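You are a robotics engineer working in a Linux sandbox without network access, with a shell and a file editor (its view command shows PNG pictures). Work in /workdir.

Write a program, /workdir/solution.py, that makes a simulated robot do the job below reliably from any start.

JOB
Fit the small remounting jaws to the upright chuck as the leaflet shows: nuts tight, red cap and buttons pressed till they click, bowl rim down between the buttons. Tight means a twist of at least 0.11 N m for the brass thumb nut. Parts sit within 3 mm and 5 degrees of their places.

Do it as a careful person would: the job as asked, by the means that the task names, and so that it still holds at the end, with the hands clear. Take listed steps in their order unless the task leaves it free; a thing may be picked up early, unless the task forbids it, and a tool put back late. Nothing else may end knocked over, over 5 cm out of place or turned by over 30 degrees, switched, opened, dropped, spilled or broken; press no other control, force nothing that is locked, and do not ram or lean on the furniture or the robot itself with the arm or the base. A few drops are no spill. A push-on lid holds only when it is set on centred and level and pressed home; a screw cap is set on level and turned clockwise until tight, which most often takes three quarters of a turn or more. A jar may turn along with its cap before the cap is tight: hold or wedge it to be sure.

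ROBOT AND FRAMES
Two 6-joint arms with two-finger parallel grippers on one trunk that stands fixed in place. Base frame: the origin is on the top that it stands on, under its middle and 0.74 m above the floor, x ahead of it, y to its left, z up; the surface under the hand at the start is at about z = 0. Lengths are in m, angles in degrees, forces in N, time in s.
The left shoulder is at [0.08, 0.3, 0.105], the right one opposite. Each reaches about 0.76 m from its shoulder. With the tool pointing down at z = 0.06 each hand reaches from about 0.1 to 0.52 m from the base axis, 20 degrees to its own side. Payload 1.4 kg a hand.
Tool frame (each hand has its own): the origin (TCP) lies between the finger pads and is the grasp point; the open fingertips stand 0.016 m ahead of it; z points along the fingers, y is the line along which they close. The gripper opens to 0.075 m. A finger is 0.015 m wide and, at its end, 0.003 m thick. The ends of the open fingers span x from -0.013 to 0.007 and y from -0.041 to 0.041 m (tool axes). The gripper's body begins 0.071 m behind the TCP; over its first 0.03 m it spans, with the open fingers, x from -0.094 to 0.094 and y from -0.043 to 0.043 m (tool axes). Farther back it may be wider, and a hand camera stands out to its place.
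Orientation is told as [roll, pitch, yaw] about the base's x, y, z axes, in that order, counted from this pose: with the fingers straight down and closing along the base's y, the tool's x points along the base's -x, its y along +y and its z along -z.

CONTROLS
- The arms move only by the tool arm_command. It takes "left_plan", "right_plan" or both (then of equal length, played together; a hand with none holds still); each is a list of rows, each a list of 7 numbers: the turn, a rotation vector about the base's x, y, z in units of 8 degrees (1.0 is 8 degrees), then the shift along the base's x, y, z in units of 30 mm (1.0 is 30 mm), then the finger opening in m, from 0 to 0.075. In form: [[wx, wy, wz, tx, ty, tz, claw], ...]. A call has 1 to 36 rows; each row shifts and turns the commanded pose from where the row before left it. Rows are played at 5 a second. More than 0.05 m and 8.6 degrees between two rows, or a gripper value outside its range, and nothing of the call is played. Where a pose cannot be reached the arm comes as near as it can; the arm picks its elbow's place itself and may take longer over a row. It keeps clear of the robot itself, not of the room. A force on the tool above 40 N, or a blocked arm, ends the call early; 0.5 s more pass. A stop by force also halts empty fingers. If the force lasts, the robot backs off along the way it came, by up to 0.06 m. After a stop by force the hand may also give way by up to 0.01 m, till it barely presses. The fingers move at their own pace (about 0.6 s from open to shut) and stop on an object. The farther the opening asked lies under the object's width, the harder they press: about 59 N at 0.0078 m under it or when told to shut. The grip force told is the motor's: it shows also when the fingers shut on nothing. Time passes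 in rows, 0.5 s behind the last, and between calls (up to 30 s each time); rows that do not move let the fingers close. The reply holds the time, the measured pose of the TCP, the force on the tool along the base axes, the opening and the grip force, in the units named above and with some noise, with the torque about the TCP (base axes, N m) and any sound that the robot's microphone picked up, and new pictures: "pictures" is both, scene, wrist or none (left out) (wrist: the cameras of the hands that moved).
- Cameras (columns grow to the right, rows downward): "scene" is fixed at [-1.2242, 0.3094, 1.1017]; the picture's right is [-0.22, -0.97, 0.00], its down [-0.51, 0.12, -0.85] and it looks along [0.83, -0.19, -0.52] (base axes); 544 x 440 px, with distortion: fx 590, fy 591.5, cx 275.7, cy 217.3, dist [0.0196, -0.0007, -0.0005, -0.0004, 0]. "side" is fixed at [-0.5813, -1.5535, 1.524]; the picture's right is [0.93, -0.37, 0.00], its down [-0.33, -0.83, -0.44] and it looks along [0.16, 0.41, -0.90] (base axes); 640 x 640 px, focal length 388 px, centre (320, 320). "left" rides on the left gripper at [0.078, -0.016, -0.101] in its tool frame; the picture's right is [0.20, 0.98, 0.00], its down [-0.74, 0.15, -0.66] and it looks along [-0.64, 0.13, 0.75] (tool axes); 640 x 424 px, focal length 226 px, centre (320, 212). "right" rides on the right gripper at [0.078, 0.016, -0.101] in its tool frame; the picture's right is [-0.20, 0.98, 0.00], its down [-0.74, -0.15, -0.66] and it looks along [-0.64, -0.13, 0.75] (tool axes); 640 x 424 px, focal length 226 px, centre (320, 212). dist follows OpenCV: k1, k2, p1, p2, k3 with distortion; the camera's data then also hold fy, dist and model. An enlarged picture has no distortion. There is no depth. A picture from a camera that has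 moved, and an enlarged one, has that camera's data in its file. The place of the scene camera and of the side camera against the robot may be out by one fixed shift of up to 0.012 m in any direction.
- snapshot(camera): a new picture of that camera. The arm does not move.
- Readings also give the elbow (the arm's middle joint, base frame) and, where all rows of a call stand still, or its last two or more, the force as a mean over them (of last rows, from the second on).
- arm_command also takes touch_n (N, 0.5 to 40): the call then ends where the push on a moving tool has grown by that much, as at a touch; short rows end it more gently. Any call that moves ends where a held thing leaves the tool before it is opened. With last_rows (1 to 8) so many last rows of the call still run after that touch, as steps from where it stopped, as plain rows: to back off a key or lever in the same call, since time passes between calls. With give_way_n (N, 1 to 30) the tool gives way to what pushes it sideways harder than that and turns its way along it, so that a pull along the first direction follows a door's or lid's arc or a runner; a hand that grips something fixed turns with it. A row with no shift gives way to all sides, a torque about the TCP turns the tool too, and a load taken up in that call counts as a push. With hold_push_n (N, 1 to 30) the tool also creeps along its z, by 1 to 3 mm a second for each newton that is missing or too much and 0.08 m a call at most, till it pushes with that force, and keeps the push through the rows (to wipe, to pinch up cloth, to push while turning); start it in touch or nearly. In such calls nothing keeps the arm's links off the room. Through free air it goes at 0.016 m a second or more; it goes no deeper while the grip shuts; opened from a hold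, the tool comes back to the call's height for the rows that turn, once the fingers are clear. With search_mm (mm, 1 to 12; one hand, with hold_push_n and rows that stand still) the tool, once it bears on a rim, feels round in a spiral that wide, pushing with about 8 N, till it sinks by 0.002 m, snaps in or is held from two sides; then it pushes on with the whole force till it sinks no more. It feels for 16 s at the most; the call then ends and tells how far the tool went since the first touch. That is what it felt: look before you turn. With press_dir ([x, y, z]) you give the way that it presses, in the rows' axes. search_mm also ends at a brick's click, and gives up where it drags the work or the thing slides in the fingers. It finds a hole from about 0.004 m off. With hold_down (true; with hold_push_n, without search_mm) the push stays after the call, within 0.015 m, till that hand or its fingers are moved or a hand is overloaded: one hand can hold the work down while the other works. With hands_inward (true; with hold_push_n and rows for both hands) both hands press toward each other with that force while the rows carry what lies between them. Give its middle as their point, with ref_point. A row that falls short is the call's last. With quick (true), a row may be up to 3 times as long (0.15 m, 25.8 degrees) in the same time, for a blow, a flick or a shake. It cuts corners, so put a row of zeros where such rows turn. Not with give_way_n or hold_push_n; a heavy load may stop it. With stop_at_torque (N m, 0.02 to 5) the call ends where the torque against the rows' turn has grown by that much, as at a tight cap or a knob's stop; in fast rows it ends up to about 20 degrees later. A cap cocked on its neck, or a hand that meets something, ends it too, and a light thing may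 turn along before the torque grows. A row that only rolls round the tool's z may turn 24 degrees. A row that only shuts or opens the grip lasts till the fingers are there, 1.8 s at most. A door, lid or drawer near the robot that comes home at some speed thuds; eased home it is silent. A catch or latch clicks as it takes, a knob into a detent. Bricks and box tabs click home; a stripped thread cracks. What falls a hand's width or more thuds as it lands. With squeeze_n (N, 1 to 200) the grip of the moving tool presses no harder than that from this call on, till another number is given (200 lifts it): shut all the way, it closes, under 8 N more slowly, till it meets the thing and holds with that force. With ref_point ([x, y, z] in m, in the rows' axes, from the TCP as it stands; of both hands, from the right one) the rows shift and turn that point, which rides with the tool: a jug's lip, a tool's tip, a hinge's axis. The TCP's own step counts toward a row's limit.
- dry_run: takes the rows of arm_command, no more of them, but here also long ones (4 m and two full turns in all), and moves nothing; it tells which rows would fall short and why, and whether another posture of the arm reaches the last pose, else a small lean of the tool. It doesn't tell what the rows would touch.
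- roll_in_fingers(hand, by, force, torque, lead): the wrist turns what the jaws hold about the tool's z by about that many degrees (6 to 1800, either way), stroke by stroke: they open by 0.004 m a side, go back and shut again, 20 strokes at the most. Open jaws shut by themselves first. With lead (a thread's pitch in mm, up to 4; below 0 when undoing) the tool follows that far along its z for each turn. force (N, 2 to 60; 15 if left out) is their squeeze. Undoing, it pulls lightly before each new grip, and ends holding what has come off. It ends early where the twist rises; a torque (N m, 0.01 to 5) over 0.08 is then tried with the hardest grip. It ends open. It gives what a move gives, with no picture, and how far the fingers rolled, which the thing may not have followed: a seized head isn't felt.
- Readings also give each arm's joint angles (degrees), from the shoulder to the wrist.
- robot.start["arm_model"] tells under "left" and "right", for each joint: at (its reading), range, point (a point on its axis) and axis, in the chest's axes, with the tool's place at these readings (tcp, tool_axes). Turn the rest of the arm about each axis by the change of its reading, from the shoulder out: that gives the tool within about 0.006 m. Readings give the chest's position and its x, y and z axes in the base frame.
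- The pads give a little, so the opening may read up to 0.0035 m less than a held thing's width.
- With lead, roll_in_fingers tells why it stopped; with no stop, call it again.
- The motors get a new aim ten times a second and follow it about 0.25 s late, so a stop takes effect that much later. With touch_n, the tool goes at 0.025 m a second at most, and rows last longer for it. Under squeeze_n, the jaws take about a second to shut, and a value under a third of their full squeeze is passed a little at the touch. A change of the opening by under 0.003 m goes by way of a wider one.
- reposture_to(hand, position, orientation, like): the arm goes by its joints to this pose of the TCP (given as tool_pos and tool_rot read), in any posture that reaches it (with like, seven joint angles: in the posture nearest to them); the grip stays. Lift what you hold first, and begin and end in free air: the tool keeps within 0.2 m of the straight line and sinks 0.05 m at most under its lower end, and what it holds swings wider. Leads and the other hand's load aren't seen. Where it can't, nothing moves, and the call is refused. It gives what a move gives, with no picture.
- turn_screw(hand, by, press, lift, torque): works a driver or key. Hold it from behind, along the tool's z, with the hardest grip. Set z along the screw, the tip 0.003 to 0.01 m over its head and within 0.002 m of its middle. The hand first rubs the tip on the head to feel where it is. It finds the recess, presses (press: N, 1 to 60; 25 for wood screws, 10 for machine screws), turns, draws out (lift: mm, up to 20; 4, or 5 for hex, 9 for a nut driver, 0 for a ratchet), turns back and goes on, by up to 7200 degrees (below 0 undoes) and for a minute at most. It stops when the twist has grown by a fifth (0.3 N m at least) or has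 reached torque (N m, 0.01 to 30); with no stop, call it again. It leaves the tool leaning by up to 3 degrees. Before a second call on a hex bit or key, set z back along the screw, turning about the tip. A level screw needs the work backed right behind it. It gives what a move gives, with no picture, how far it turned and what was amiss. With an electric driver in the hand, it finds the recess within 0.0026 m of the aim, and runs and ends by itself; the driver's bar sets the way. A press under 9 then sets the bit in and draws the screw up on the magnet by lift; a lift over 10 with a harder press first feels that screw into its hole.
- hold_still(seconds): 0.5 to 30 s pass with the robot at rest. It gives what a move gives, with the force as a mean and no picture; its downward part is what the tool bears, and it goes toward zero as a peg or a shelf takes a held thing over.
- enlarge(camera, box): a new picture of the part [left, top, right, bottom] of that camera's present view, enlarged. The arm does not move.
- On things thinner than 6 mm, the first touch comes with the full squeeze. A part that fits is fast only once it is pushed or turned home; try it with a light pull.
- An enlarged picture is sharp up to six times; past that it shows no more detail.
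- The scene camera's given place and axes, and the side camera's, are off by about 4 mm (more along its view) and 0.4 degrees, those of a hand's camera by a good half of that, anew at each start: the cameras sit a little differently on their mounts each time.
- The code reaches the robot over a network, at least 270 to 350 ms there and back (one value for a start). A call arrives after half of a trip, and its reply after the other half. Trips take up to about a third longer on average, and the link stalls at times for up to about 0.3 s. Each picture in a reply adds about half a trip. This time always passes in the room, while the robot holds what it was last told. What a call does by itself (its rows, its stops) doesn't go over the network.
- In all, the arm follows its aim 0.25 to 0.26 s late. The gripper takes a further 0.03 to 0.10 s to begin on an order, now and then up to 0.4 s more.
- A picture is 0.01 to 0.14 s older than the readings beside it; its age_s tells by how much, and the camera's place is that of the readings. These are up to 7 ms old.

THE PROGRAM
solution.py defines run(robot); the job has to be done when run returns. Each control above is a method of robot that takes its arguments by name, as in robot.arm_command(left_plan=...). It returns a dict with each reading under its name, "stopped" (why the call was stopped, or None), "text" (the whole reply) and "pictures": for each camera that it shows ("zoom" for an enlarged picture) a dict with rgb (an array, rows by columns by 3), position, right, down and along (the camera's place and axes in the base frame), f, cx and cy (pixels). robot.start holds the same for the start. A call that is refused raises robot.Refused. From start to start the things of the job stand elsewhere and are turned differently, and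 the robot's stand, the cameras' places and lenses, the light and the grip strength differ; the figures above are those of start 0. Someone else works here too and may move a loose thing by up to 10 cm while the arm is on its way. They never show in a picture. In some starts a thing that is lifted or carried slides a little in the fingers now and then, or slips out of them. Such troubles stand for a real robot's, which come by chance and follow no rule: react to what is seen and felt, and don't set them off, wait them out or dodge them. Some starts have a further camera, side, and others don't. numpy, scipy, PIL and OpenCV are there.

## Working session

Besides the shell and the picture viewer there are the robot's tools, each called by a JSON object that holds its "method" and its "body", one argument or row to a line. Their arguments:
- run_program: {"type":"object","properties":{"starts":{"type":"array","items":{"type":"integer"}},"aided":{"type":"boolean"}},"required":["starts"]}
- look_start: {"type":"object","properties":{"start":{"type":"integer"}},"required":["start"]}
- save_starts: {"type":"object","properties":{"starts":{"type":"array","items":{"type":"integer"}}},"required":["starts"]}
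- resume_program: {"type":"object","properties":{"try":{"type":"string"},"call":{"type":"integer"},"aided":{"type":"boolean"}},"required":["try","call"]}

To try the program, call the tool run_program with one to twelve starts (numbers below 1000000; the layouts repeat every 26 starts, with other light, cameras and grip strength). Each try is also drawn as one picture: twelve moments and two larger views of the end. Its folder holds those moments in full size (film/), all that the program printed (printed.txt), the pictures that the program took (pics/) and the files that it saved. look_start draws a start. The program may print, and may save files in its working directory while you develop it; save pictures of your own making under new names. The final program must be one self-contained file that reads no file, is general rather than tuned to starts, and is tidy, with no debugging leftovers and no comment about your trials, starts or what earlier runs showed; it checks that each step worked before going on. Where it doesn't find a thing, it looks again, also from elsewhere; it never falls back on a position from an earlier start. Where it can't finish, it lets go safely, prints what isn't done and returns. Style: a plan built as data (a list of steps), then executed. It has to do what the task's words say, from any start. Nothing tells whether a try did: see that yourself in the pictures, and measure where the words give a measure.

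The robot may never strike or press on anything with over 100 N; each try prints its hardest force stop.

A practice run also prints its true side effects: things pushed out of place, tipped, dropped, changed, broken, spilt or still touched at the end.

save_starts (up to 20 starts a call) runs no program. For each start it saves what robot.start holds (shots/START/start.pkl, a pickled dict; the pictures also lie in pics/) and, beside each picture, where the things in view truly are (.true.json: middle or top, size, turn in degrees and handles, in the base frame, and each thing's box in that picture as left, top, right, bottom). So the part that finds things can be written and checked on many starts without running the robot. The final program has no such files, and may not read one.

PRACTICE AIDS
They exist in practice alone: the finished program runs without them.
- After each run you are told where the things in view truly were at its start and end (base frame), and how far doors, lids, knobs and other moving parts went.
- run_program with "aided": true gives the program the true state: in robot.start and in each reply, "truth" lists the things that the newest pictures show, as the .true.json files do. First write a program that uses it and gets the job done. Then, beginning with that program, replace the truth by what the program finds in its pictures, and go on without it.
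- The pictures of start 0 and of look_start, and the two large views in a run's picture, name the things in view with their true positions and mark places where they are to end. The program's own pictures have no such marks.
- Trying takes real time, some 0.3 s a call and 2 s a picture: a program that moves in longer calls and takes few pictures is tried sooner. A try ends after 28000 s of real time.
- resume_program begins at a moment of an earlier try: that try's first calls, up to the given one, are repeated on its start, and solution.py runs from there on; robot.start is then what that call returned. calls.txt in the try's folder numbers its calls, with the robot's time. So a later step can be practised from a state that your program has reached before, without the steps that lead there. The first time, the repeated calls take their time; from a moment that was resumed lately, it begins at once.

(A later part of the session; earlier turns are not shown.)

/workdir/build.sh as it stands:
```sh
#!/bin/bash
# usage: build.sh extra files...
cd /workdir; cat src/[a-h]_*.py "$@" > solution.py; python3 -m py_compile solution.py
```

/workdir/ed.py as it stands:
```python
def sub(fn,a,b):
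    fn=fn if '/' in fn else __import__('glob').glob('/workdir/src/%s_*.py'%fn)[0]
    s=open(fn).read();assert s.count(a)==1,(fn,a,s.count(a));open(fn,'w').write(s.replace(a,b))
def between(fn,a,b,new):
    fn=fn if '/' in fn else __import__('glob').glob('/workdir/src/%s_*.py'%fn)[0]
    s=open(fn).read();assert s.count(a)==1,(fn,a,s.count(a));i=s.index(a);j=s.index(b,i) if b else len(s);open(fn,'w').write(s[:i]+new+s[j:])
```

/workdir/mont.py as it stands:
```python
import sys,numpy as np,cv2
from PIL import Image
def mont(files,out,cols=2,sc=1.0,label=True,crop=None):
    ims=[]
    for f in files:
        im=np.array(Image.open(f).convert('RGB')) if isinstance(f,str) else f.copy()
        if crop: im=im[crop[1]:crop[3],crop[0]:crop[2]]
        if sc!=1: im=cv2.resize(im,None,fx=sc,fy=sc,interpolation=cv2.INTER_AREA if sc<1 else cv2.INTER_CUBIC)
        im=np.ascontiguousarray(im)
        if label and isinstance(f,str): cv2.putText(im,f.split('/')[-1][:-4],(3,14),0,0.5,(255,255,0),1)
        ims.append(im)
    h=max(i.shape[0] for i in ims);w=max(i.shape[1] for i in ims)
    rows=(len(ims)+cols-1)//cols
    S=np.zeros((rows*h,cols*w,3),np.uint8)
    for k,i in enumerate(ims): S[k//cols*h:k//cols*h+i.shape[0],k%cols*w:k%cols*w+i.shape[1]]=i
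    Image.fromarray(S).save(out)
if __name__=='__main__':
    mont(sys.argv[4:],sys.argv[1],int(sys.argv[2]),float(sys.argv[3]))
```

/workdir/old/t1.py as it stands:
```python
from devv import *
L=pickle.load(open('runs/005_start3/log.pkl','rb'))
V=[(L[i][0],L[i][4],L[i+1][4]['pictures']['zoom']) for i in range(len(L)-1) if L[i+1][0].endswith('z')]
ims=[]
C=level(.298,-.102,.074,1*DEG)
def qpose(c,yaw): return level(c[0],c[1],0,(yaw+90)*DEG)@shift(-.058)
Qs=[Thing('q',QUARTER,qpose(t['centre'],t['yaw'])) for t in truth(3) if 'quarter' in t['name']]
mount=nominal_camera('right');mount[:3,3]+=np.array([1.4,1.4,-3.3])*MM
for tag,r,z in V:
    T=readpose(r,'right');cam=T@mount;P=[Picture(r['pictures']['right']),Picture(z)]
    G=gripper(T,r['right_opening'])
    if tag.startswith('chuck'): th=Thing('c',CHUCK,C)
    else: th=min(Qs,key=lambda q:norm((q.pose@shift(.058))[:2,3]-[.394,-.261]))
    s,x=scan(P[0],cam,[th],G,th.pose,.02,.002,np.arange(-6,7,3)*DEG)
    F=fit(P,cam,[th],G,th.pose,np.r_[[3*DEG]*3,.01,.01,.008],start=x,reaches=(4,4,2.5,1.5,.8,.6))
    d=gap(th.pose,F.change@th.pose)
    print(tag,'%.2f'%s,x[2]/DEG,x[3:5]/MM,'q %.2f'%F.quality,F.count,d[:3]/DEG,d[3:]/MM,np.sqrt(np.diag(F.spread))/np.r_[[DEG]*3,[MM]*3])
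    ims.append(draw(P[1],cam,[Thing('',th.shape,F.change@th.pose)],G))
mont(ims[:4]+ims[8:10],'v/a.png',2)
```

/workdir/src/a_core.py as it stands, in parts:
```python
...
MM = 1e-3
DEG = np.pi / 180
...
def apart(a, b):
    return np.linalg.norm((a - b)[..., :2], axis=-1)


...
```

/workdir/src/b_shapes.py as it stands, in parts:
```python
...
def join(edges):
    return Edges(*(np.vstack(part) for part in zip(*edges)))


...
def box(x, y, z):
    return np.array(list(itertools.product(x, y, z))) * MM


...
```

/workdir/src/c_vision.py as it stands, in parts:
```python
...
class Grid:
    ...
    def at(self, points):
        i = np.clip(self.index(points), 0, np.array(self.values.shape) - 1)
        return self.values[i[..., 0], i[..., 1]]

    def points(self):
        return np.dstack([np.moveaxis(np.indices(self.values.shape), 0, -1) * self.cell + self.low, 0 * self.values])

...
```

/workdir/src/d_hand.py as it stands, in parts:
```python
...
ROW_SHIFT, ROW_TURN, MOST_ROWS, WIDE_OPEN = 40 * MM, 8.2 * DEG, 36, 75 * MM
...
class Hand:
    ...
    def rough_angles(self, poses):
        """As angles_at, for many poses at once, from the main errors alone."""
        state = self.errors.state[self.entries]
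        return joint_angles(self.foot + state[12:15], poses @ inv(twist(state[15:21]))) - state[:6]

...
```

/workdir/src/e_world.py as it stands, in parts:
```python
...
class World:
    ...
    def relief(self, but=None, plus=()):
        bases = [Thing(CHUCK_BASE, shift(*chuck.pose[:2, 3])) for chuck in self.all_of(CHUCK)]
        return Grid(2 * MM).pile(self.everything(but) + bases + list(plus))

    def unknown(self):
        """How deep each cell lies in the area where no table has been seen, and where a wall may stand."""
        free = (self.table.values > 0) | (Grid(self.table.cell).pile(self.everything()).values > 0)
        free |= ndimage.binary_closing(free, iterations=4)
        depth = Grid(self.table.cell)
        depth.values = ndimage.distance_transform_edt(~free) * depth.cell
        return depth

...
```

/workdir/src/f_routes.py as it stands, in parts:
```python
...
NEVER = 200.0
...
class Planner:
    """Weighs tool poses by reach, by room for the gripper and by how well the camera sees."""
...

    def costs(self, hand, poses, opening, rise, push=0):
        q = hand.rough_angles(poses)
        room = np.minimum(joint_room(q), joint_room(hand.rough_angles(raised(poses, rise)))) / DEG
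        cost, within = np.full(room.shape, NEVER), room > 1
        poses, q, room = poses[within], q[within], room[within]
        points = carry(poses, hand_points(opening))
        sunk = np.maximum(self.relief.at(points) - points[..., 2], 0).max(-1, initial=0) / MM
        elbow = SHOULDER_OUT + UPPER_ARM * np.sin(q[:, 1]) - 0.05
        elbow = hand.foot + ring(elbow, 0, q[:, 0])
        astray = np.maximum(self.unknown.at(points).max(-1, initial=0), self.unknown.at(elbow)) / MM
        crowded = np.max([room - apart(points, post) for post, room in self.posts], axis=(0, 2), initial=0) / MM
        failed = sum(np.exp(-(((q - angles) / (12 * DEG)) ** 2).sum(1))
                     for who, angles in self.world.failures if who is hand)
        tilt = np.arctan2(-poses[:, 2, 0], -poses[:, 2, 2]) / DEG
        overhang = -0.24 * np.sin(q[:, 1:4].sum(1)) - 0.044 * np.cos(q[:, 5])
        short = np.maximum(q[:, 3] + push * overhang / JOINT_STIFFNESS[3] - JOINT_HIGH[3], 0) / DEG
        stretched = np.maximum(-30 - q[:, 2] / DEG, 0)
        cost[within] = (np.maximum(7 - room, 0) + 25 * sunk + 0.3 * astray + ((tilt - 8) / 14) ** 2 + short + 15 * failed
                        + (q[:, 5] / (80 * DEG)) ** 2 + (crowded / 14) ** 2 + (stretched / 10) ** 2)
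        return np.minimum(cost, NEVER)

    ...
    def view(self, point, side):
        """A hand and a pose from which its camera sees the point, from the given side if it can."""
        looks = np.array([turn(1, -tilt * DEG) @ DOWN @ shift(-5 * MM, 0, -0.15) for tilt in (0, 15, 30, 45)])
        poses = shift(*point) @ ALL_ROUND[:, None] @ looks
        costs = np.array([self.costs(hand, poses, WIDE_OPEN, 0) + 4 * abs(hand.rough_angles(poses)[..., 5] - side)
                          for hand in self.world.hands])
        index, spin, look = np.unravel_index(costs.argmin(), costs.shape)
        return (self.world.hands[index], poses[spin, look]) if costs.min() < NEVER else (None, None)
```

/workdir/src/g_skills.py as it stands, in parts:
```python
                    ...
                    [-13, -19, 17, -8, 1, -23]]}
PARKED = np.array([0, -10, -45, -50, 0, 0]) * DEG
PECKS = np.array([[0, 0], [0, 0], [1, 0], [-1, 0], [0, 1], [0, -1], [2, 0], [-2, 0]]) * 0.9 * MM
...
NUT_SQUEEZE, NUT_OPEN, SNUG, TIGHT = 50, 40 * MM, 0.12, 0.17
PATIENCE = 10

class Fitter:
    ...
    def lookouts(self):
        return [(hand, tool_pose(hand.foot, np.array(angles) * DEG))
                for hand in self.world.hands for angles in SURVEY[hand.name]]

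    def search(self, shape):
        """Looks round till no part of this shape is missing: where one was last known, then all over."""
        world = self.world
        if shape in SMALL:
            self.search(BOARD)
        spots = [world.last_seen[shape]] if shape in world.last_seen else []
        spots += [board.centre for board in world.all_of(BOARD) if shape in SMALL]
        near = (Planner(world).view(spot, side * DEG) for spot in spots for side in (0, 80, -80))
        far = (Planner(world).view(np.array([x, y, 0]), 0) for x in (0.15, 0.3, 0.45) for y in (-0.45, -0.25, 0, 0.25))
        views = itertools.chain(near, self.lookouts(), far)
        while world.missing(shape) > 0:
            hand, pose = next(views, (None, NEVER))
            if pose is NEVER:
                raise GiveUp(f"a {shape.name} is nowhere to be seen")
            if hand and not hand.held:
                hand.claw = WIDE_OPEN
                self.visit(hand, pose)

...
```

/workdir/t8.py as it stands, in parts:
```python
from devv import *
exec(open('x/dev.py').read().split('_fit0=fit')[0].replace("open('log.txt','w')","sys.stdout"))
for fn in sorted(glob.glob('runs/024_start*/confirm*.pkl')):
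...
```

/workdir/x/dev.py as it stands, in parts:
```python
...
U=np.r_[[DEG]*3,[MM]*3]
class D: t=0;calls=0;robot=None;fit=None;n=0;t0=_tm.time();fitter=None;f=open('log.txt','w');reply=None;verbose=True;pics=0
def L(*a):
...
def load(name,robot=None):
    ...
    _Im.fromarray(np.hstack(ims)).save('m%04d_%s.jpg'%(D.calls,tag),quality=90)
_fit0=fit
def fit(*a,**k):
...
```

```bash
cd /workdir; ls runs/026_start16 | head -30; cat runs/026_start16/printed.txt | head; cat runs/026_start16/log.txt | grep -E "found|TROUBLE|END" | head -40; cat lay.py; ls shots; cat devv.py; cat t2.py
```

```text
calls.txt
film
film.png
log.txt
pics
printed.txt
solution.py
Gave up: a bowl is nowhere to be seen. Not done: find the chuck and all the parts; press the red cap into the bore; set the four quarters on their studs and pins; start the four thumb nuts on the studs; screw the nuts tight; press the eight buttons into the outermost holes; set the bowl rim down between the buttons
   0.0 #1   found board [287. 491.   9.] q0.87 n103 [  3.15  -0.19  24.64  52.88 -38.5   -4.66]
   0.0 #1   found cap [337. 419.  23.] q0.66 n46 [ 0.    0.01  0.01  0.32 -0.55 -0.07]
   0.0 #1   found nut [231. 500.  25.] q0.74 n70 [-0.03  0.01 -0.13 -1.3   1.57  0.17]
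   0.0 #1   found nut [255. 465.  25.] q0.61 n57 [ 0.   -0.03 -0.23 -1.2  -0.81  0.02]
   0.0 #1   found nut [196. 551.  25.] q0.65 n61 [ 0.   -0.01 -0.07 -1.89  1.07  0.1 ]
   0.0 #1   found nut [278. 432.  25.] q0.89 n84 [-0.03 -0.07 -0.06 -1.79  1.17  0.13]
   0.0 #1   found button [289. 491.  21.] q1.00 n44 [ 0.    0.01 -0.08  2.9  -1.55 -0.07]
   0.0 #1   found button [313. 456.  21.] q0.89 n39 [ 0.01  0.03 -0.03  3.1  -0.2  -0.15]
   0.0 #1   found button [274. 584.  21.] q1.00 n44 [ 0.06 -0.02 -0.01  0.72 -0.63  0.31]
   0.0 #1   found button [264. 525.  21.] q1.00 n29 [ 0.01  0.   -0.01  5.47  0.07  0.12]
   0.0 #1   found button [274. 584.  21.] q1.00 n20 [ 0.02  0.   -0.04 15.67 -3.62  0.1 ]
   0.0 #1   found button [288. 491.  21.] q1.00 n24 [ 0.   -0.   -0.03 14.82 -7.41 -0.02]
  15.9 #4   found quarter [473. 153.   6.] q0.99 n181 [-0.28  0.57  8.65 -1.88  0.89 -2.07]
  15.9 #4   found quarter [456. 420.   6.] q1.00 n139 [ 0.03  0.11 21.65 -1.8   4.44  0.32]
  24.9 #5   found quarter [209. 271.   6.] q1.00 n182 [-0.08  0.33  2.61  0.89  0.07  1.7 ]
  24.9 #5   found chuck [341. 242.  50.] q0.56 n148 [ 0.33 -0.    0.16  0.49 -3.03 -0.7 ]
  30.9 #6   found button [344. 484.  21.] q0.84 n37 [-0.03  0.01  0.    4.08 15.81 -0.14]
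  58.7 #11   found quarter [114.  -6.   6.] q0.98 n178 [ 2.71 -2.85 -2.78 -0.17 -9.63  7.08]
 167.8 #33   found button [322. 516.  21.] q1.00 n44 [-0.02 -0.02  0.    0.08  2.59 -0.24]
 167.8 #33   found button [322. 516.  21.] q1.00 n23 [-0.01 -0.    0.01  6.02 14.66 -0.1 ]
 167.8 #33   found button [322. 516.  21.] q1.00 n23 [-0.01 -0.    0.01  9.05 20.73 -0.1 ]
 167.8 #33   found button [322. 516.  21.] q1.00 n23 [-0.01 -0.    0.01  0.08 17.79 -0.09]
 201.3 #40 END real 180 s, pictures 30
import json,glob,numpy as np,pickle
for s in range(26):
    T={}
    for f in glob.glob(f'shots/{s}/pics/*.true.json'):
        for t in json.load(open(f))['things']:
            T[(t['name'],tuple(t['centre']))]=t
    st=pickle.load(open(f'shots/{s}/start.pkl','rb'))
    print(s,list(st['pictures']),np.round(st['pictures']['scene']['position'],2), st['left_tool_pos'],st['right_tool_pos'])
    names=sorted(set(k[0] for k in T))
    for n in names:
        print('   ',n,[(t['centre'][0],t['centre'][1],t['yaw']) for k,t in T.items() if k[0]==n][:4 if 'quart' in n else 2], sum(k[0]==n for k in T))
0
1
10
11
12
13
14
15
16
17
18
19
2
20
21
22
23
24
25
3
4
5
6
7
8
9
import glob as _g
for _f in sorted(_g.glob('/workdir/src/[a-h]_*.py')): exec(compile(open(_f).read(),_f,'exec'))
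import pickle,glob,json,time,sys
from mont import mont
np.set_printoptions(precision=2,suppress=True,linewidth=200)
U=np.r_[[DEG]*3,[MM]*3]
def draw(pic,camera,things,others=(),col=(255,0,0),im=None):
    im=np.clip(pic.rgb,0,255).astype(np.uint8).copy() if im is None else im
    if not things: return im
    e,_=visible_edges(camera,things,others)
    for u in pic.project(camera,e.points):
        if pic.inside(u): cv2.circle(im,(int(round(u[0])),int(round(u[1]))),1 if pic.f>300 else 0,col,-1)
    return im
def truth(s):
    T={}
    for f in glob.glob(f'/workdir/shots/{s}/pics/*.true.json'):
        for t in json.load(open(f))['things']: T[(t['name'],tuple(t['centre']))]=t
    return list(T.values())
class Fake:
    def __init__(s,start): s.start=start
class Refused(Exception): pass
import __main__; __main__.Refused=Refused
from t1 import *
import io,contextlib,os
def seats(w,shape):
    c=w.chuck;A=np.arange(4)*90*DEG
    if shape is CAP: return [Place(shift(z=-BORE_DEPTH),c)]
    if shape is QUARTER: return [Place(turn(2,a),c) for a in A]
    if shape is NUT: return [Place(turn(2,a)@shift(STUD_RADIUS,0,PLY),c) for a in A]
    if shape is BUTTON: return [Place(turn(2,a+b)@shift(BUTTON_RADIUS,0,PLY),c) for a in A for b in (BUTTON_ANGLE,-BUTTON_ANGLE)]
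    return [Place(shift(z=PLY),c)]
for s in map(int,sys.argv[1:]):
    with contextlib.redirect_stdout(io.StringIO()): w=survey(s)
    t0=time.time();print(s,w.chuck.pose[:2,3].round(2),end=' ')
    for shape in (CAP,QUARTER,NUT,BUTTON,BOWL):
        S=seats(w,shape);print(' '+shape.name[:3],end=':')
        while S:
            P=Planner(w)
            try: r=P.route(shape,S)
            except Trouble as t: print('FAIL',len(S),end=' ');break
            held=Thing(shape,inv(r.grip));T=r.thing.pose@r.grip
            tilt=np.arctan2(-T[2,0],-T[2,2])/DEG
            c1=P.costs(r.hand,T[None],min(HANDLING[shape].width+.016,.075),.012)[0];c2=P.putting(r.hand,shape,r.place,held).min()
            print('%s%d(%d,%d)'%(r.hand.name[0].upper(),round(tilt),c1,c2),end='')
            w.holes+=[(shape,Place(inv(b.pose)@r.thing.pose,b)) for b in w.all_of(BOARD) if HANDLING[shape].clicks and w.on(b,r.thing)]
            w.remove(r.thing)
            if r.place in S: S.remove(r.place);w.fitted.append(Thing(shape,r.place.within))
            else: w.add(Thing(shape,r.place.pose),sizes(1,1));print('*',end='')
            if shape is NUT and r.place.thing: h,st=P.stroke(r.place.pose);print('[%s%d/%d]'%(h.name[0],round(np.arctan2(-st[0,2,0],-st[0,2,2])/DEG),len(st)*7.5),end='')
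            print(end=' ')
    print('%.0fs'%(time.time()-t0))
```

{"method": "look_start", "body": {
  "start": 16
}}

```text
t: 0.0
left_tool_pos: [0.1903, 0.6302, 0.1093]
left_tool_rot: [0.8, -0.2, 0.3]
left_force: [0.4, 0.1, -0.5]
left_moment: [-0.01, 0.02, -0.03]
left_opening: 0.075
left_finger_force: 0.1
left_joint angles: [-62.1, 21.8, 0.0, 82.0, 75.4, 90.2, -61.8]
left_elbow: [0.1149, 0.4032, 0.3487]
right_tool_pos: [0.3996, -0.2942, 0.1203]
right_tool_rot: [0.6, 0.9, -0.1]
right_force: [-0.3, 0.3, -1.1]
right_moment: [0.03, 0.01, -0.03]
right_opening: 0.075
right_finger_force: 0.0
right_joint angles: [0.6, 26.1, 0.0, 73.7, 81.1, 89.3, 0.6]
right_elbow: [0.1966, -0.2996, 0.3418]
chest position: [0.0002, -0.0001, 0.1051]
chest axes: [[1.0, 0.0, 0.0], [0.0, 1.0, 0.0], [0.0, 0.0, 1.0]]
pictures: runs/027_start16/pics/000_scene.png, runs/027_start16/pics/000_right.png, runs/027_start16/pics/000_left.png, runs/027_start16/pics/000_side.png
```

View /workdir/runs/027_start16/pics/000_side.png

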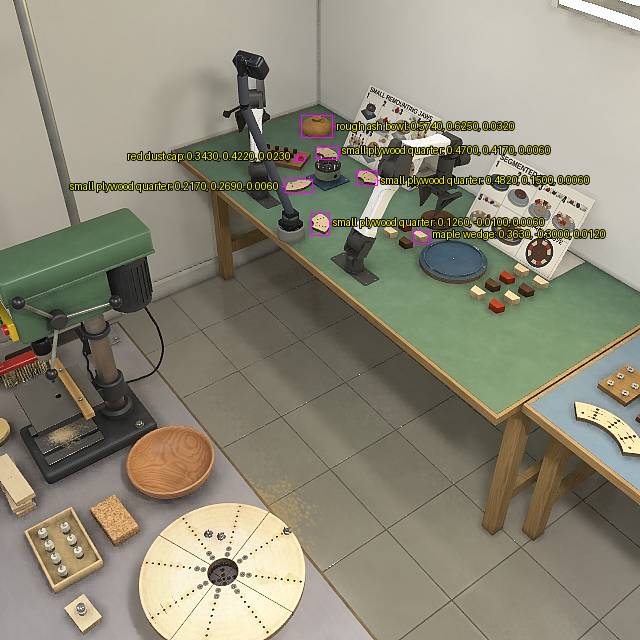

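View /workdir/runs/027_start16/pics/000_scene.png

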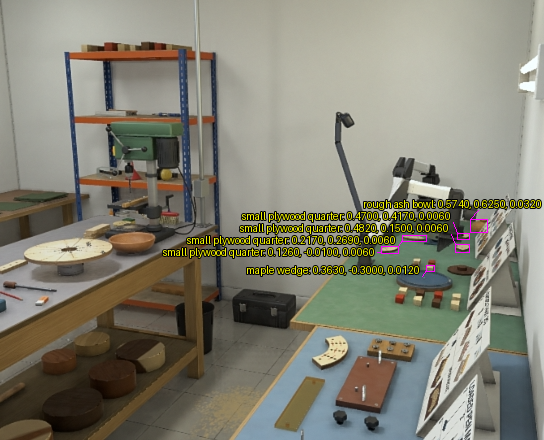

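```bash
cd /workdir; cat > lay2.py <<'E'
import json,glob,numpy as np,pickle
for s in range(26):
    T={}
    for f in glob.glob(f'shots/{s}/pics/*.true.json'):
        for t in json.load(open(f))['things']:
            T[(t['name'],tuple(t['centre']))]=t
    st=pickle.load(open(f'shots/{s}/start.pkl','rb'))
    out=[]
    for key in ('chuck','quart','bowl','button','nut','cap'):
        v=[(round(t['centre'][0]*100),round(t['centre'][1]*100)) for k,t in T.items() if key in k[0]]
        if key in('button','nut') and v: v=[tuple(np.mean(v,0).round().astype(int).tolist())]
        out.append(key[:3]+str(v).replace(' ',''))
    print(s,np.round(st['left_tool_pos'][:2],2),np.round(st['right_tool_pos'][:2],2),' '.join(out))
print(sorted(set(k[0] for k in T)))
E
python3 lay2.py
```

```text
0 [0.4  0.29] [ 0.4 -0.3] chu[] qua[(20,-22),(46,-23),(37,-39),(47,-1)] bow[(49,26)] but[(32,18)] nut[(26,15)] cap[(31,5)]
1 [0.4  0.29] [ 0.4  -0.29] chu[] qua[(17,-14),(27,-35),(41,-42),(49,2)] bow[(56,21)] but[(36,10)] nut[(30,7)] cap[(36,-2)]
2 [0.4 0.3] [ 0.4  -0.29] chu[] qua[(21,-36),(36,-41),(45,-36),(43,-7)] bow[(47,21)] but[(23,5)] nut[(34,-68)] cap[]
3 [0.4  0.29] [ 0.4 -0.3] chu[] qua[(21,-36),(17,-4),(39,-26),(44,7)] bow[(55,26)] but[(32,21)] nut[(26,18)] cap[(32,8)]
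4 [0.4  0.29] [ 0.4  -0.29] chu[] qua[(20,-14),(22,-36),(46,-42),(46,-11)] bow[(47,22)] but[(28,12)] nut[(22,12)] cap[(22,1)]
5 [0.4 0.3] [ 0.4 -0.3] chu[] qua[(12,-10),(30,-30),(46,-36),(47,-4)] bow[(50,20)] but[(34,17)] nut[(27,15)] cap[(31,4)]
6 [0.4 0.3] [ 0.4  -0.29] chu[] qua[(23,-30),(39,-28),(49,-27),(47,9)] bow[(54,30)] but[(28,20)] nut[(40,-58)] cap[(18,11)]
7 [0.4  0.29] [ 0.4  -0.29] chu[] qua[(32,-28),(19,-4),(48,-29),(45,5)] bow[(61,30)] but[(32,25)] nut[(50,-55)] cap[(28,15)]
8 [0.4  0.29] [ 0.4 -0.3] chu[] qua[(20,-43),(21,-11),(39,-41),(19,2)] bow[(54,25)] but[(38,13)] nut[(32,20)] cap[]
9 [0.4  0.29] [ 0.39 -0.29] chu[] qua[(20,-7),(30,-35),(42,-36),(20,10)] bow[(59,17)] but[(39,12)] nut[(33,10)] cap[(37,0)]
10 [0.4  0.29] [ 0.4 -0.3] chu[] qua[(18,-14),(27,-34),(45,-20),(46,13)] bow[(55,35)] but[(33,24)] nut[(40,-12)] cap[(23,14)]
11 [0.4  0.29] [ 0.4  -0.29] chu[] qua[(25,-19),(39,-31),(50,-26),(17,7)] bow[(59,32)] but[(39,20)] nut[(33,24)] cap[(36,9)]
12 [0.4  0.29] [ 0.4  -0.29] chu[] qua[(14,-16),(32,-24),(44,-32),(47,18)] bow[(40,38)] but[(28,17)] nut[(22,14)] cap[(27,4)]
13 [0.4  0.29] [ 0.4 -0.3] chu[] qua[(15,-19),(30,-24),(40,-26),(37,19)] bow[(50,30)] but[(23,19)] nut[(30,-58)] cap[]
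14 [0.4 0.3] [ 0.4  -0.29] chu[] qua[(14,-16),(40,-25),(45,-6),(46,14)] bow[(45,34)] but[(22,6)] nut[(40,-58)] cap[(18,-1)]
15 [0.4  0.29] [ 0.4  -0.29] chu[] qua[(16,-40),(32,-35),(47,-36),(43,6)] bow[(54,24)] but[(28,13)] nut[(40,-68)] cap[(30,5)]
16 [0.19 0.63] [ 0.4  -0.29] chu[] qua[(13,-1),(48,15),(22,27),(47,42)] bow[(57,62)] but[(28,52)] nut[(24,49)] cap[(34,42)]
17 [0.4  0.29] [ 0.4 -0.3] chu[] qua[(15,-14),(47,-15),(49,-32),(42,5)] bow[(54,25)] but[(30,10)] nut[(24,8)] cap[(28,-3)]
18 [0.4  0.29] [ 0.4 -0.3] chu[] qua[(13,-10),(32,-13),(47,-16),(50,14)] bow[(56,43)] but[(30,24)] nut[(40,-48)] cap[]
19 [0.4  0.29] [ 0.4  -0.29] chu[] qua[(25,-32),(39,-38),(48,-35),(17,8)] bow[(56,22)] but[(38,15)] nut[(30,13)] cap[(36,2)]
20 [0.4  0.29] [ 0.4  -0.29] chu[] qua[(16,-22),(15,-40),(36,-39),(40,13)] bow[(57,22)] but[(24,3)] nut[(40,-68)] cap[]
21 [0.4 0.3] [ 0.4  -0.29] chu[] qua[(6,-17),(31,-30),(43,-30),(43,7)] bow[(47,30)] but[(26,15)] nut[(20,12)] cap[(26,2)]
22 [0.4  0.29] [ 0.4  -0.29] chu[] qua[(30,-33),(46,3),(46,-30),(20,-10)] bow[(57,29)] but[(34,22)] nut[(40,-13)] cap[(25,12)]
23 [0.4  0.29] [ 0.4  -0.29] chu[] qua[(18,-22),(39,-20),(15,-1),(48,17)] bow[(52,45)] but[(32,31)] nut[(50,-45)] cap[(28,20)]
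24 [0.4  0.29] [ 0.4  -0.29] chu[] qua[(32,-33),(47,-23),(47,1)] bow[(59,21)] but[(34,11)] nut[(40,-68)] cap[]
25 [0.4  0.29] [ 0.4  -0.29] chu[] qua[(49,-6),(29,-27),(43,-42),(49,10)] bow[(58,28)] but[(36,18)] nut[(40,-18)] cap[]
['black jaw button', 'brass thumb nut', 'button board', 'leaflet', 'maple wedge', 'padauk wedge', 'rough ash bowl', 'small plywood quarter', 'walnut floor disc']
```

```bash
cd /workdir; for s in 9 15; do echo "== $s"; grep -n -B9 -A3 -E "TROUBLE.*stopped: .*(force|N)" runs/026_start$s/log.txt | cut -c1-220 | head -40; done; echo; grep -h TROUBLE runs/026_start13/log.txt runs/026_start11/log.txt runs/026_start15/log.txt runs/026_start2/log.txt | cut -c1-160
```

```text
== 9
101- 185.8 #79   look r chuck True q0.88 n238 [ 0.12 -0.03 -0.13  0.39  0.   -0.11]
102- 185.8 #79   aim tip [-0.7  -0.02 25.  ] lean 0.6
103- 187.8 #81   hold True q0.85 n137 [ 0.04  0.05  0.15 -0.08  0.08  0.01] op 0.0583
104- 187.8 #81   look r chuck True q0.84 n231 [-0.05 -0.04 -0.04  0.07 -0.11 -0.11]
105- 187.8 #81   aim tip [ 0.75  0.34 25.01] lean 0.2
106- 190.0 #83   hold True q0.85 n137 [ 0.04  0.05  0.13 -0.07  0.07  0.01] op 0.0583
107- 190.0 #83   look r chuck True q0.86 n238 [ 0.02  0.04  0.01 -0.27 -0.01  0.06]
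108- 190.0 #83   aim tip [ 0.26  0.11 25.1 ] lean 0.4
109- 194.0 #85    << ['stopped in row 3 (right hand): the force on the tool passed its limit at 40 N (the readings are from after the stop); the commanded pose is now the measured one']
110: 194.0 #85 TROUBLE the right hand stopped: stopped in row 3 (right hand): the force on the tool passed its limit at 40 N (the readings are from after the stop); the commanded pose is now the measured one
111- 196.1 #87 PUT right [ 353. -160.   72.]
112- 201.0 #90   hold True q0.86 n139 [ 0.06  0.05  0.16 -0.08  0.05  0.02] op 0.0583
113- 201.0 #90   look r chuck True q0.85 n234 [ 0.03 -0.01 -0.04  0.26 -0.29 -0.12]
== 15
136- 242.3 #124   look r chuck True q0.76 n310 [-0.41  0.07 -0.03 -0.24  0.55 -0.42]
137- 242.3 #124   aim tip [ 0.52 -3.3  36.13] lean 0.2
138- 244.5 #126   hold True q0.83 n142 [-0.07 -0.02  0.55 -0.04 -0.19 -0.04] op 0.0592
139- 244.5 #126   look r chuck True q0.73 n312 [ 0.05  0.   -0.01 -0.12  0.22 -0.25]
140- 244.5 #126   aim tip [ 0.94  0.04 25.02] lean 0.4
141- 246.4 #128   hold True q0.83 n142 [-0.06 -0.02  0.52 -0.03 -0.19 -0.04] op 0.0592
142- 246.4 #128   look r chuck True q0.72 n311 [ 0.06  0.01 -0.12 -0.05 -0.54 -0.04]
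143- 246.4 #128   aim tip [ 0.3   0.09 25.11] lean 0.3
144- 250.2 #130    << ['stopped in row 4 (right hand): the force on the tool passed its limit at 40 N (the readings are from after the stop); the commanded pose is now the measured one']
145: 250.2 #130 TROUBLE the right hand stopped: stopped in row 4 (right hand): the force on the tool passed its limit at 40 N (the readings are from after the stop); the commanded pose is now the measured one
146- 252.2 #132 PUT right [ 351. -162.   73.]
147- 257.0 #135   hold True q0.81 n138 [-0.12 -0.04  0.52 -0.06 -0.15 -0.02] op 0.0592
148- 257.0 #135   look r chuck True q0.76 n314 [-0.14  0.09  0.07 -0.31  0.07 -0.12]

 422.7 #216 TROUBLE the left hand can't get there
 426.2 #219 TROUBLE the left hand can't get there
 428.9 #222 TROUBLE the left hand can't get there
 431.4 #225 TROUBLE the left hand can't get there
 433.9 #228 TROUBLE the left hand can't get there
 436.6 #231 TROUBLE the left hand can't get there
 439.3 #234 TROUBLE the left hand can't get there
 153.4 #60 TROUBLE a quarter is not where it was
 318.9 #156 TROUBLE the right hand doesn't get to its place
 499.4 #261 TROUBLE a nut doesn't hold in its place
1285.3 #669 TROUBLE a button is not where it was
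 179.6 #87 TROUBLE the right hand stopped: stopped in row 13 (right hand): the held thing left the tool; the commanded pose is now the measured one
 250.2 #130 TROUBLE the right hand stopped: stopped in row 4 (right hand): the force on the tool passed its limit at 40 N (the readings are from after the stop)
1303.3 #751 TROUBLE a button doesn't go into its place
 121.5 #43 TROUBLE the right hand stopped: stopped in row 10 (right hand): the held thing left the tool; the commanded pose is now the measured one
 301.2 #156 TROUBLE the right hand stopped: stopped in row 8 (right hand): the held thing left the tool; the commanded pose is now the measured one
```

```bash
cd /workdir; sed -n 88,125p runs/026_start9/log.txt | cut -c1-170; sed -n 84,88p runs/026_start9/calls.txt | cut -c1-900; echo; grep -n -B14 -A2 "TROUBLE the left hand can't" runs/026_start13/log.txt | cut -c1-330 | head -42
```

```text
 171.2 #69   look r quarter True q0.98 n158 [ 0.08 -0.15 -1.85  1.58  0.3   0.14]
 173.5 #70   held [ 0.56 -0.12  1.58 -0.65 -0.91  0.03] op 0.0583
 173.5 #70 PUT right [ 353. -160.   72.]
 179.6 #73   hold True q0.86 n139 [ 0.07  0.06  0.19 -0.09  0.08  0.02] op 0.0583
 179.6 #73   look r chuck True q0.85 n239 [ 0.19  0.01 -0.21  0.03  0.29 -0.14]
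 179.6 #73   aim tip [ 1.   -1.2  34.91] lean 0.3
 181.7 #75   hold True q0.84 n136 [ 0.04  0.06  0.18 -0.08  0.07  0.02] op 0.0583
 181.7 #75   look r chuck True q0.87 n249 [-0.04 -0.1   0.01  0.07  0.32 -0.05]
 181.7 #75   aim tip [ 1.64 -0.3  24.53] lean 0.1
 183.7 #77   hold True q0.85 n137 [ 0.05  0.06  0.16 -0.07  0.06  0.01] op 0.0583
 183.7 #77   look r chuck True q0.86 n231 [ 0.17  0.1   0.02 -0.14  0.19  0.42]
 183.7 #77   aim tip [-1.79 -1.05 25.02] lean 0.8
 185.8 #79   hold True q0.85 n137 [ 0.04  0.06  0.16 -0.08  0.07  0.01] op 0.0583
 185.8 #79   look r chuck True q0.88 n238 [ 0.12 -0.03 -0.13  0.39  0.   -0.11]
 185.8 #79   aim tip [-0.7  -0.02 25.  ] lean 0.6
 187.8 #81   hold True q0.85 n137 [ 0.04  0.05  0.15 -0.08  0.08  0.01] op 0.0583
 187.8 #81   look r chuck True q0.84 n231 [-0.05 -0.04 -0.04  0.07 -0.11 -0.11]
 187.8 #81   aim tip [ 0.75  0.34 25.01] lean 0.2
 190.0 #83   hold True q0.85 n137 [ 0.04  0.05  0.13 -0.07  0.07  0.01] op 0.0583
 190.0 #83   look r chuck True q0.86 n238 [ 0.02  0.04  0.01 -0.27 -0.01  0.06]
 190.0 #83   aim tip [ 0.26  0.11 25.1 ] lean 0.4
 194.0 #85    << ['stopped in row 3 (right hand): the force on the tool passed its limit at 40 N (the readings are from after the stop); the commanded pose is now the mea
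 194.0 #85 TROUBLE the right hand stopped: stopped in row 3 (right hand): the force on the tool passed its limit at 40 N (the readings are from after the stop); the comma
 196.1 #87 PUT right [ 353. -160.   72.]
 201.0 #90   hold True q0.86 n139 [ 0.06  0.05  0.16 -0.08  0.05  0.02] op 0.0583
 201.0 #90   look r chuck True q0.85 n234 [ 0.03 -0.01 -0.04  0.26 -0.29 -0.12]
 201.0 #90   aim tip [-1.   -0.11 34.44] lean 0.3
 203.1 #92   hold True q0.85 n138 [ 0.05  0.06  0.13 -0.06  0.04  0.02] op 0.0583
 203.1 #92   look r chuck True q0.88 n238 [-0.01 -0.07 -0.16  0.36 -0.18  0.12]
 203.1 #92   aim tip [-1.17 -0.16 22.7 ] lean 0.1
 205.2 #94   hold True q0.85 n138 [ 0.04  0.06  0.13 -0.08  0.05  0.02] op 0.0583
 205.2 #94   look r chuck True q0.85 n231 [-0.03 -0.03  0.06 -0.06  0.34 -0.05]
 205.2 #94   aim tip [-0.63  0.1  22.6 ] lean 0.1
 207.3 #96   hold True q0.85 n138 [ 0.04  0.06  0.13 -0.07  0.05  0.02] op 0.0583
 207.3 #96   look r chuck True q0.88 n241 [-0.02 -0.01  0.04 -0.22  0.44  0.05]
 207.3 #96   aim tip [-0.14 -0.94 22.82] lean 0.4
 209.4 #98   hold True q0.85 n137 [ 0.05  0.06  0.12 -0.07  0.04  0.02] op 0.0583
 209.4 #98   look r chuck True q0.78 n216 [ 0.02 -0.03 -0.02 -0.37  0.23 -0.26]
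84 192.5 s arm_command
85 194.0 s arm_command
86 195.0 s arm_command
87 196.1 s arm_command
88 196.5 s dry_run

228- 407.2 #205   look l chuck True q0.82 n422 [-0.06 -0.01 -0.05 -0.15 -0.69 -0.01]
229- 407.2 #205   aim tip [ 0.57  0.03 11.36] lean 0.5
230- 409.3 #207   hold True q0.81 n52 [-0.01  0.    0.54  0.11 -0.21  0.03] op 0.0204
231- 409.3 #207   look l chuck True q0.82 n421 [ 0.01 -0.03 -0.11 -0.95 -0.16  0.1 ]
232- 409.3 #207   aim tip [ 0.25  0.07 11.38] lean 0.5
233- 413.3 #209   press 3 F [1.46, -2.06, 4.82] off [ 1.   -0.18 -1.    0.65  6.16]
234- 416.8 #210   follow 6 3 off [ 0.89 -1.12  0.44 -0.3 ] M 0.07 op 0.0204 sq 56.5
235- 418.4 #211   press -5 F [0.73, -0.42, -5.99] off [-0.51  0.4  -0.42 -0.32  6.78]
236- 422.7 #214   put -> False
237- 422.7 #215   look l chuck True q0.62 n598 [ 0.05  0.35 -0.   -0.49 -0.65 -0.27]
238- 422.7 #215   measure nut True q0.97 n91 [ 0.08  0.12 -0.06 -0.21 -1.4   0.4 ]
239- 422.7 #215   confirm nut True [-45.8   1.4  18.4] lean 0.1
240- 422.7 #215 PICK left nut [168. 275.  25.] tilt 12 q [ -9. -35.  58. -20.  13.  85.] real 567
241- 422.7 #216    << ["left hand would fall short: row 33 (row 33: the arm would meet the robot's body; short by 0.025 m and 0.0 degrees; no clear posture reaches the last pose from here; it does with the tool turned by [-8.0, 13.0, 3.0] degrees about the base axes)"]
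242: 422.7 #216 TROUBLE the left hand can't get there
243- 426.2 #218 PICK left nut [168. 275.  25.] tilt 12 q [-14. -35.  58. -19. -11. -90.] real 569
244- 426.2 #219    << ["left hand would fall short: row 19 (row 19: the arm would meet the robot's body; short by 0.024 m and 0.0 degrees; no clear posture reaches the last pose from here; it does with the tool turned by [3.0, 14.0, -3.0] degrees about the base axes)"]
245: 426.2 #219 TROUBLE the left hand can't get there
246- 428.9 #221 PICK left nut [168. 275.  25.] tilt 5 q [-23. -34.  58. -23.  -4. -65.] real 571
247- 428.9 #222    << ["left hand would fall short: row 18 (row 18: the arm would meet the robot's body; short by 0.026 m and 0.0 degrees; no clear posture reaches the last pose from here; it does with the tool turned by [0.0, 15.0, -1.0] degrees about the base axes)"]
248: 428.9 #222 TROUBLE the left hand can't get there
249- 431.4 #224 PICK left nut [168. 275.  25.] tilt 5 q [  0. -33.  57. -24.   5.  61.] real 573
250- 431.4 #225    << ["left hand would fall short: row 30, 31 (row 30: the arm would meet the robot's body; short by 0.013 m and 3.0 degrees; no clear posture reaches the last pose from here; it does with the tool turned by [-4.0, 14.0, 1.0] degrees about the base axes)"]
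251: 431.4 #225 TROUBLE the left hand can't get there
252- 433.9 #227 PICK left nut [168. 275.  25.] tilt 20 q [-21. -34.  57. -18.  20.  98.] real 575
253- 433.9 #228    << ["left hand would fall short: row 34 (row 34: the arm would meet the robot's body; short by 0.03 m and 0.0 degrees; no clear posture reaches the last pose from here; it does with the tool turned by [-8.0, 12.0, 4.0] degrees about the base axes)"]
254: 433.9 #228 TROUBLE the left hand can't get there
255- 436.6 #230 PICK left nut [168. 275.  25.] tilt 5 q [-20. -31.  56. -27.  -3. -39.] real 578
256- 436.6 #231    << ["left hand would fall short: row 17 (row 17: the arm would meet the robot's body; short by 0.019 m and 0.0 degrees; no clear posture reaches the last pose from here; it does with the tool turned by [-8.0, 13.0, -1.0] degrees about the base axes)"]
257: 436.6 #231 TROUBLE the left hand can't get there
258- 439.3 #233 PICK left nut [168. 275.  25.] tilt 20 q [  -2.  -33.   57.  -16.  -19. -103.] real 579
259- 439.3 #234    << ['left hand would fall short: row 13, 14 (row 13: joint 4 at its end (1 is at the shoulder); short by 0.006 m and 1.0 degrees; no clear posture reaches the last pose from here; it does with the tool turned by [3.0, 14.0, -5.0] degrees about the base axes)']
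260: 439.3 #234 TROUBLE the left hand can't get there
261- 441.9 #236 PICK left nut [168. 275.  25.] tilt 5 q [ -4. -30.  56. -27.   4.  35.] real 581
262- 451.5 #240   look l board True q1.00 n62 [ 0.21  0.09  0.04 -0.34  0.47 -0.59]
```

```bash
cd /workdir; cp -r src src_old_026; python3 - <<'E'
from ed import *
sub('g','''        far = (Planner(world).view(np.array([x, y, 0]), 0) for x in (0.15, 0.3, 0.45) for y in (-0.45, -0.25, 0, 0.25))
        views = itertools.chain(near, self.lookouts(), far)
''','''        middle = np.mean(spots or [thing.centre for thing in world.things] or [SPOTS.mean(0)], axis=0)
        far = (Planner(world).view(spot, 0) for spot in sorted(SPOTS, key=lambda spot: apart(spot, middle)))
        views = itertools.chain(near, far, self.lookouts())
''')
sub('g','''PARKED = np''','''SPOTS = box((150, 330, 500), np.arange(-700, 701, 200), [0])
PARKED = np''')
sub('g','PATIENCE = 10','PATIENCE = 16')
sub('f','if costs.min() < NEVER else (None, None)','if costs.min() < 20 else (None, None)')
E
cat t1.py | head -40; ./build.sh x/dev.py
```

```text
from devv import *
import devv
V='-v' in sys.argv
_fit=devv.fit
last=[None]
def lfit(*a,**k):
    f=_fit(*a,**k);last[0]=f;return f
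devv.fit=lfit
_look=World.look
def look(s,h,t,*a,**k):
    p=t.centre;r=_look(s,h,t,*a,**k)
    if V and (t.shape not in SMALL or not r): print('     ',t.shape.name,p[:2].round(3),r,'q%.2f'%last[0].quality,last[0].count,last[0].change/U)
    return r
World.look=look
def survey(s,ims=None):
    st,D,M=pickle.load(open(f'runs/014_start{s}/log.pkl','rb'))
    w=World(Fake(st));H={h.name:h for h in w.hands}
    for h,m in zip(w.hands,M): h.mount=m
    seq=[('left',st)]+[d for d in D if d[0]=='left']+[('right',st)]+[d for d in D if d[0]=='right']
    for n,r in seq:
        h=H[n];h.take_in(r);old=list(w.things);w.take_stock(h)
        print(n[0],''.join(t.shape.name[:3]+' ' for t in w.things if t not in old).replace('but ','b').replace('nut ','n'),end='\n' if V else '| ')
        if ims is not None: ims.append(draw(h.pictures[0],h.camera,w.everything(),h.body()))
    return w
if __name__=='__main__':
  for s in [int(a) for a in sys.argv[1:] if a.isdigit()]:
    ims=[];t0=time.time();w=survey(s,ims)
    print('\n',s,'%.1fs'%(time.time()-t0),{k.name:w.missing(k) for k in STOCK if w.missing(k)},end=' ')
    T=truth(s);print('err',[(t.shape.name[:3],round(min(apart(np.array(u['centre']),t.centre) for u in T)/MM)) for t in w.things if t.shape in (QUARTER,BOWL)],[c.pose[:2,3].round(3) for c in w.all_of(CHUCK)])
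  mont(ims,'v/a.png',3,0.75)
```

```bash
cd /workdir; cat > t10.py <<'E'
from devv import *
exec(open('x/dev.py').read().split('_fit0=fit')[0].replace("open('log.txt','w')","sys.stdout"))
for fn in sorted(glob.glob('runs/026_start[25]/step_cap*.pkl')):
    f=load(fn);w=f.world;P=Planner(w);t0=time.time()
    for x in (150,330,500):
        print([ (lambda h:h.name[0] if h else '-')(P.view(np.array([x,y,0])*MM,0)[0]) for y in np.arange(-700,701,200)])
    print(time.time()-t0)
    im=np.clip(255-P.unknown.values*2500,0,255).astype(np.uint8)
    im=np.dstack([im]*3)[::-1,::-1].copy();r=P.relief.at(P.unknown.points())[::-1,::-1]>0;im[r]=(255,0,0)
    cv2.imwrite('v/a.png',cv2.resize(im,None,fx=4,fy=4,interpolation=0))
E
python3 t10.py
```

```text
['r', 'r', 'l', 'l', 'r', 'r', '-', '-']
['r', 'r', 'r', 'r', 'l', 'l', 'l', '-']
['r', 'r', 'r', 'r', 'l', 'l', 'l', '-']
0.06413555145263672
['r', 'r', 'l', 'l', 'r', 'r', '-', '-']
['r', 'r', 'r', 'r', 'l', 'l', 'l', '-']
['r', 'r', 'r', 'r', 'l', 'l', 'l', '-']
0.05963730812072754
```

View /workdir/v/a.png

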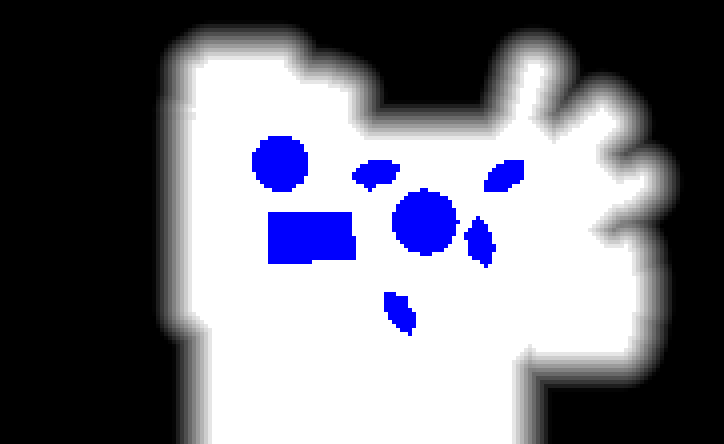

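```bash
cd /workdir; python3 - <<'E'
from ed import *
sub('f','def costs(self, hand, poses, opening, rise, push=0):','def costs(self, hand, poses, opening, rise, push=0, wary=0.3):')
sub('f','''        cost[within] = (np.maximum(7 - room, 0) + 25 * sunk + 0.3 * astray + ((tilt - 8) / 14) ** 2 + short + 15 * failed
                        + (q[:, 5] / (80 * DEG)) ** 2 + (crowded / 14) ** 2 + (stretched / 10) ** 2)''',
'''        cost[within] = (np.maximum(7 - room, 0) + 25 * sunk + wary * astray + ((tilt - 8) / 14) ** 2 + short
                        + 15 * failed + (q[:, 5] / (80 * DEG)) ** 2 + (crowded / 14) ** 2 + (stretched / 10) ** 2)''')
sub('f','''        costs = np.array([self.costs(hand, poses, WIDE_OPEN, 0) + 4 * abs(hand.rough_angles(poses)[..., 5] - side)
                          for hand in self.world.hands])''','''        costs = np.array([self.costs(hand, poses, WIDE_OPEN, 0, wary=2) + 4 * abs(hand.rough_angles(poses)[..., 5] - side)
                          for hand in self.world.hands])''')
E
./build.sh x/dev.py; python3 t10.py
```

```text
['r', 'r', 'l', 'l', 'r', 'r', '-', '-']
['-', 'r', 'r', 'r', 'l', 'l', 'l', '-']
['-', 'r', 'r', 'r', 'l', 'l', 'l', '-']
0.04991936683654785
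['r', 'r', 'l', 'l', 'r', 'r', '-', '-']
['-', 'r', 'r', 'r', 'l', 'l', '-', '-']
['-', 'r', 'r', 'r', 'l', 'l', '-', '-']
0.048155784606933594
```

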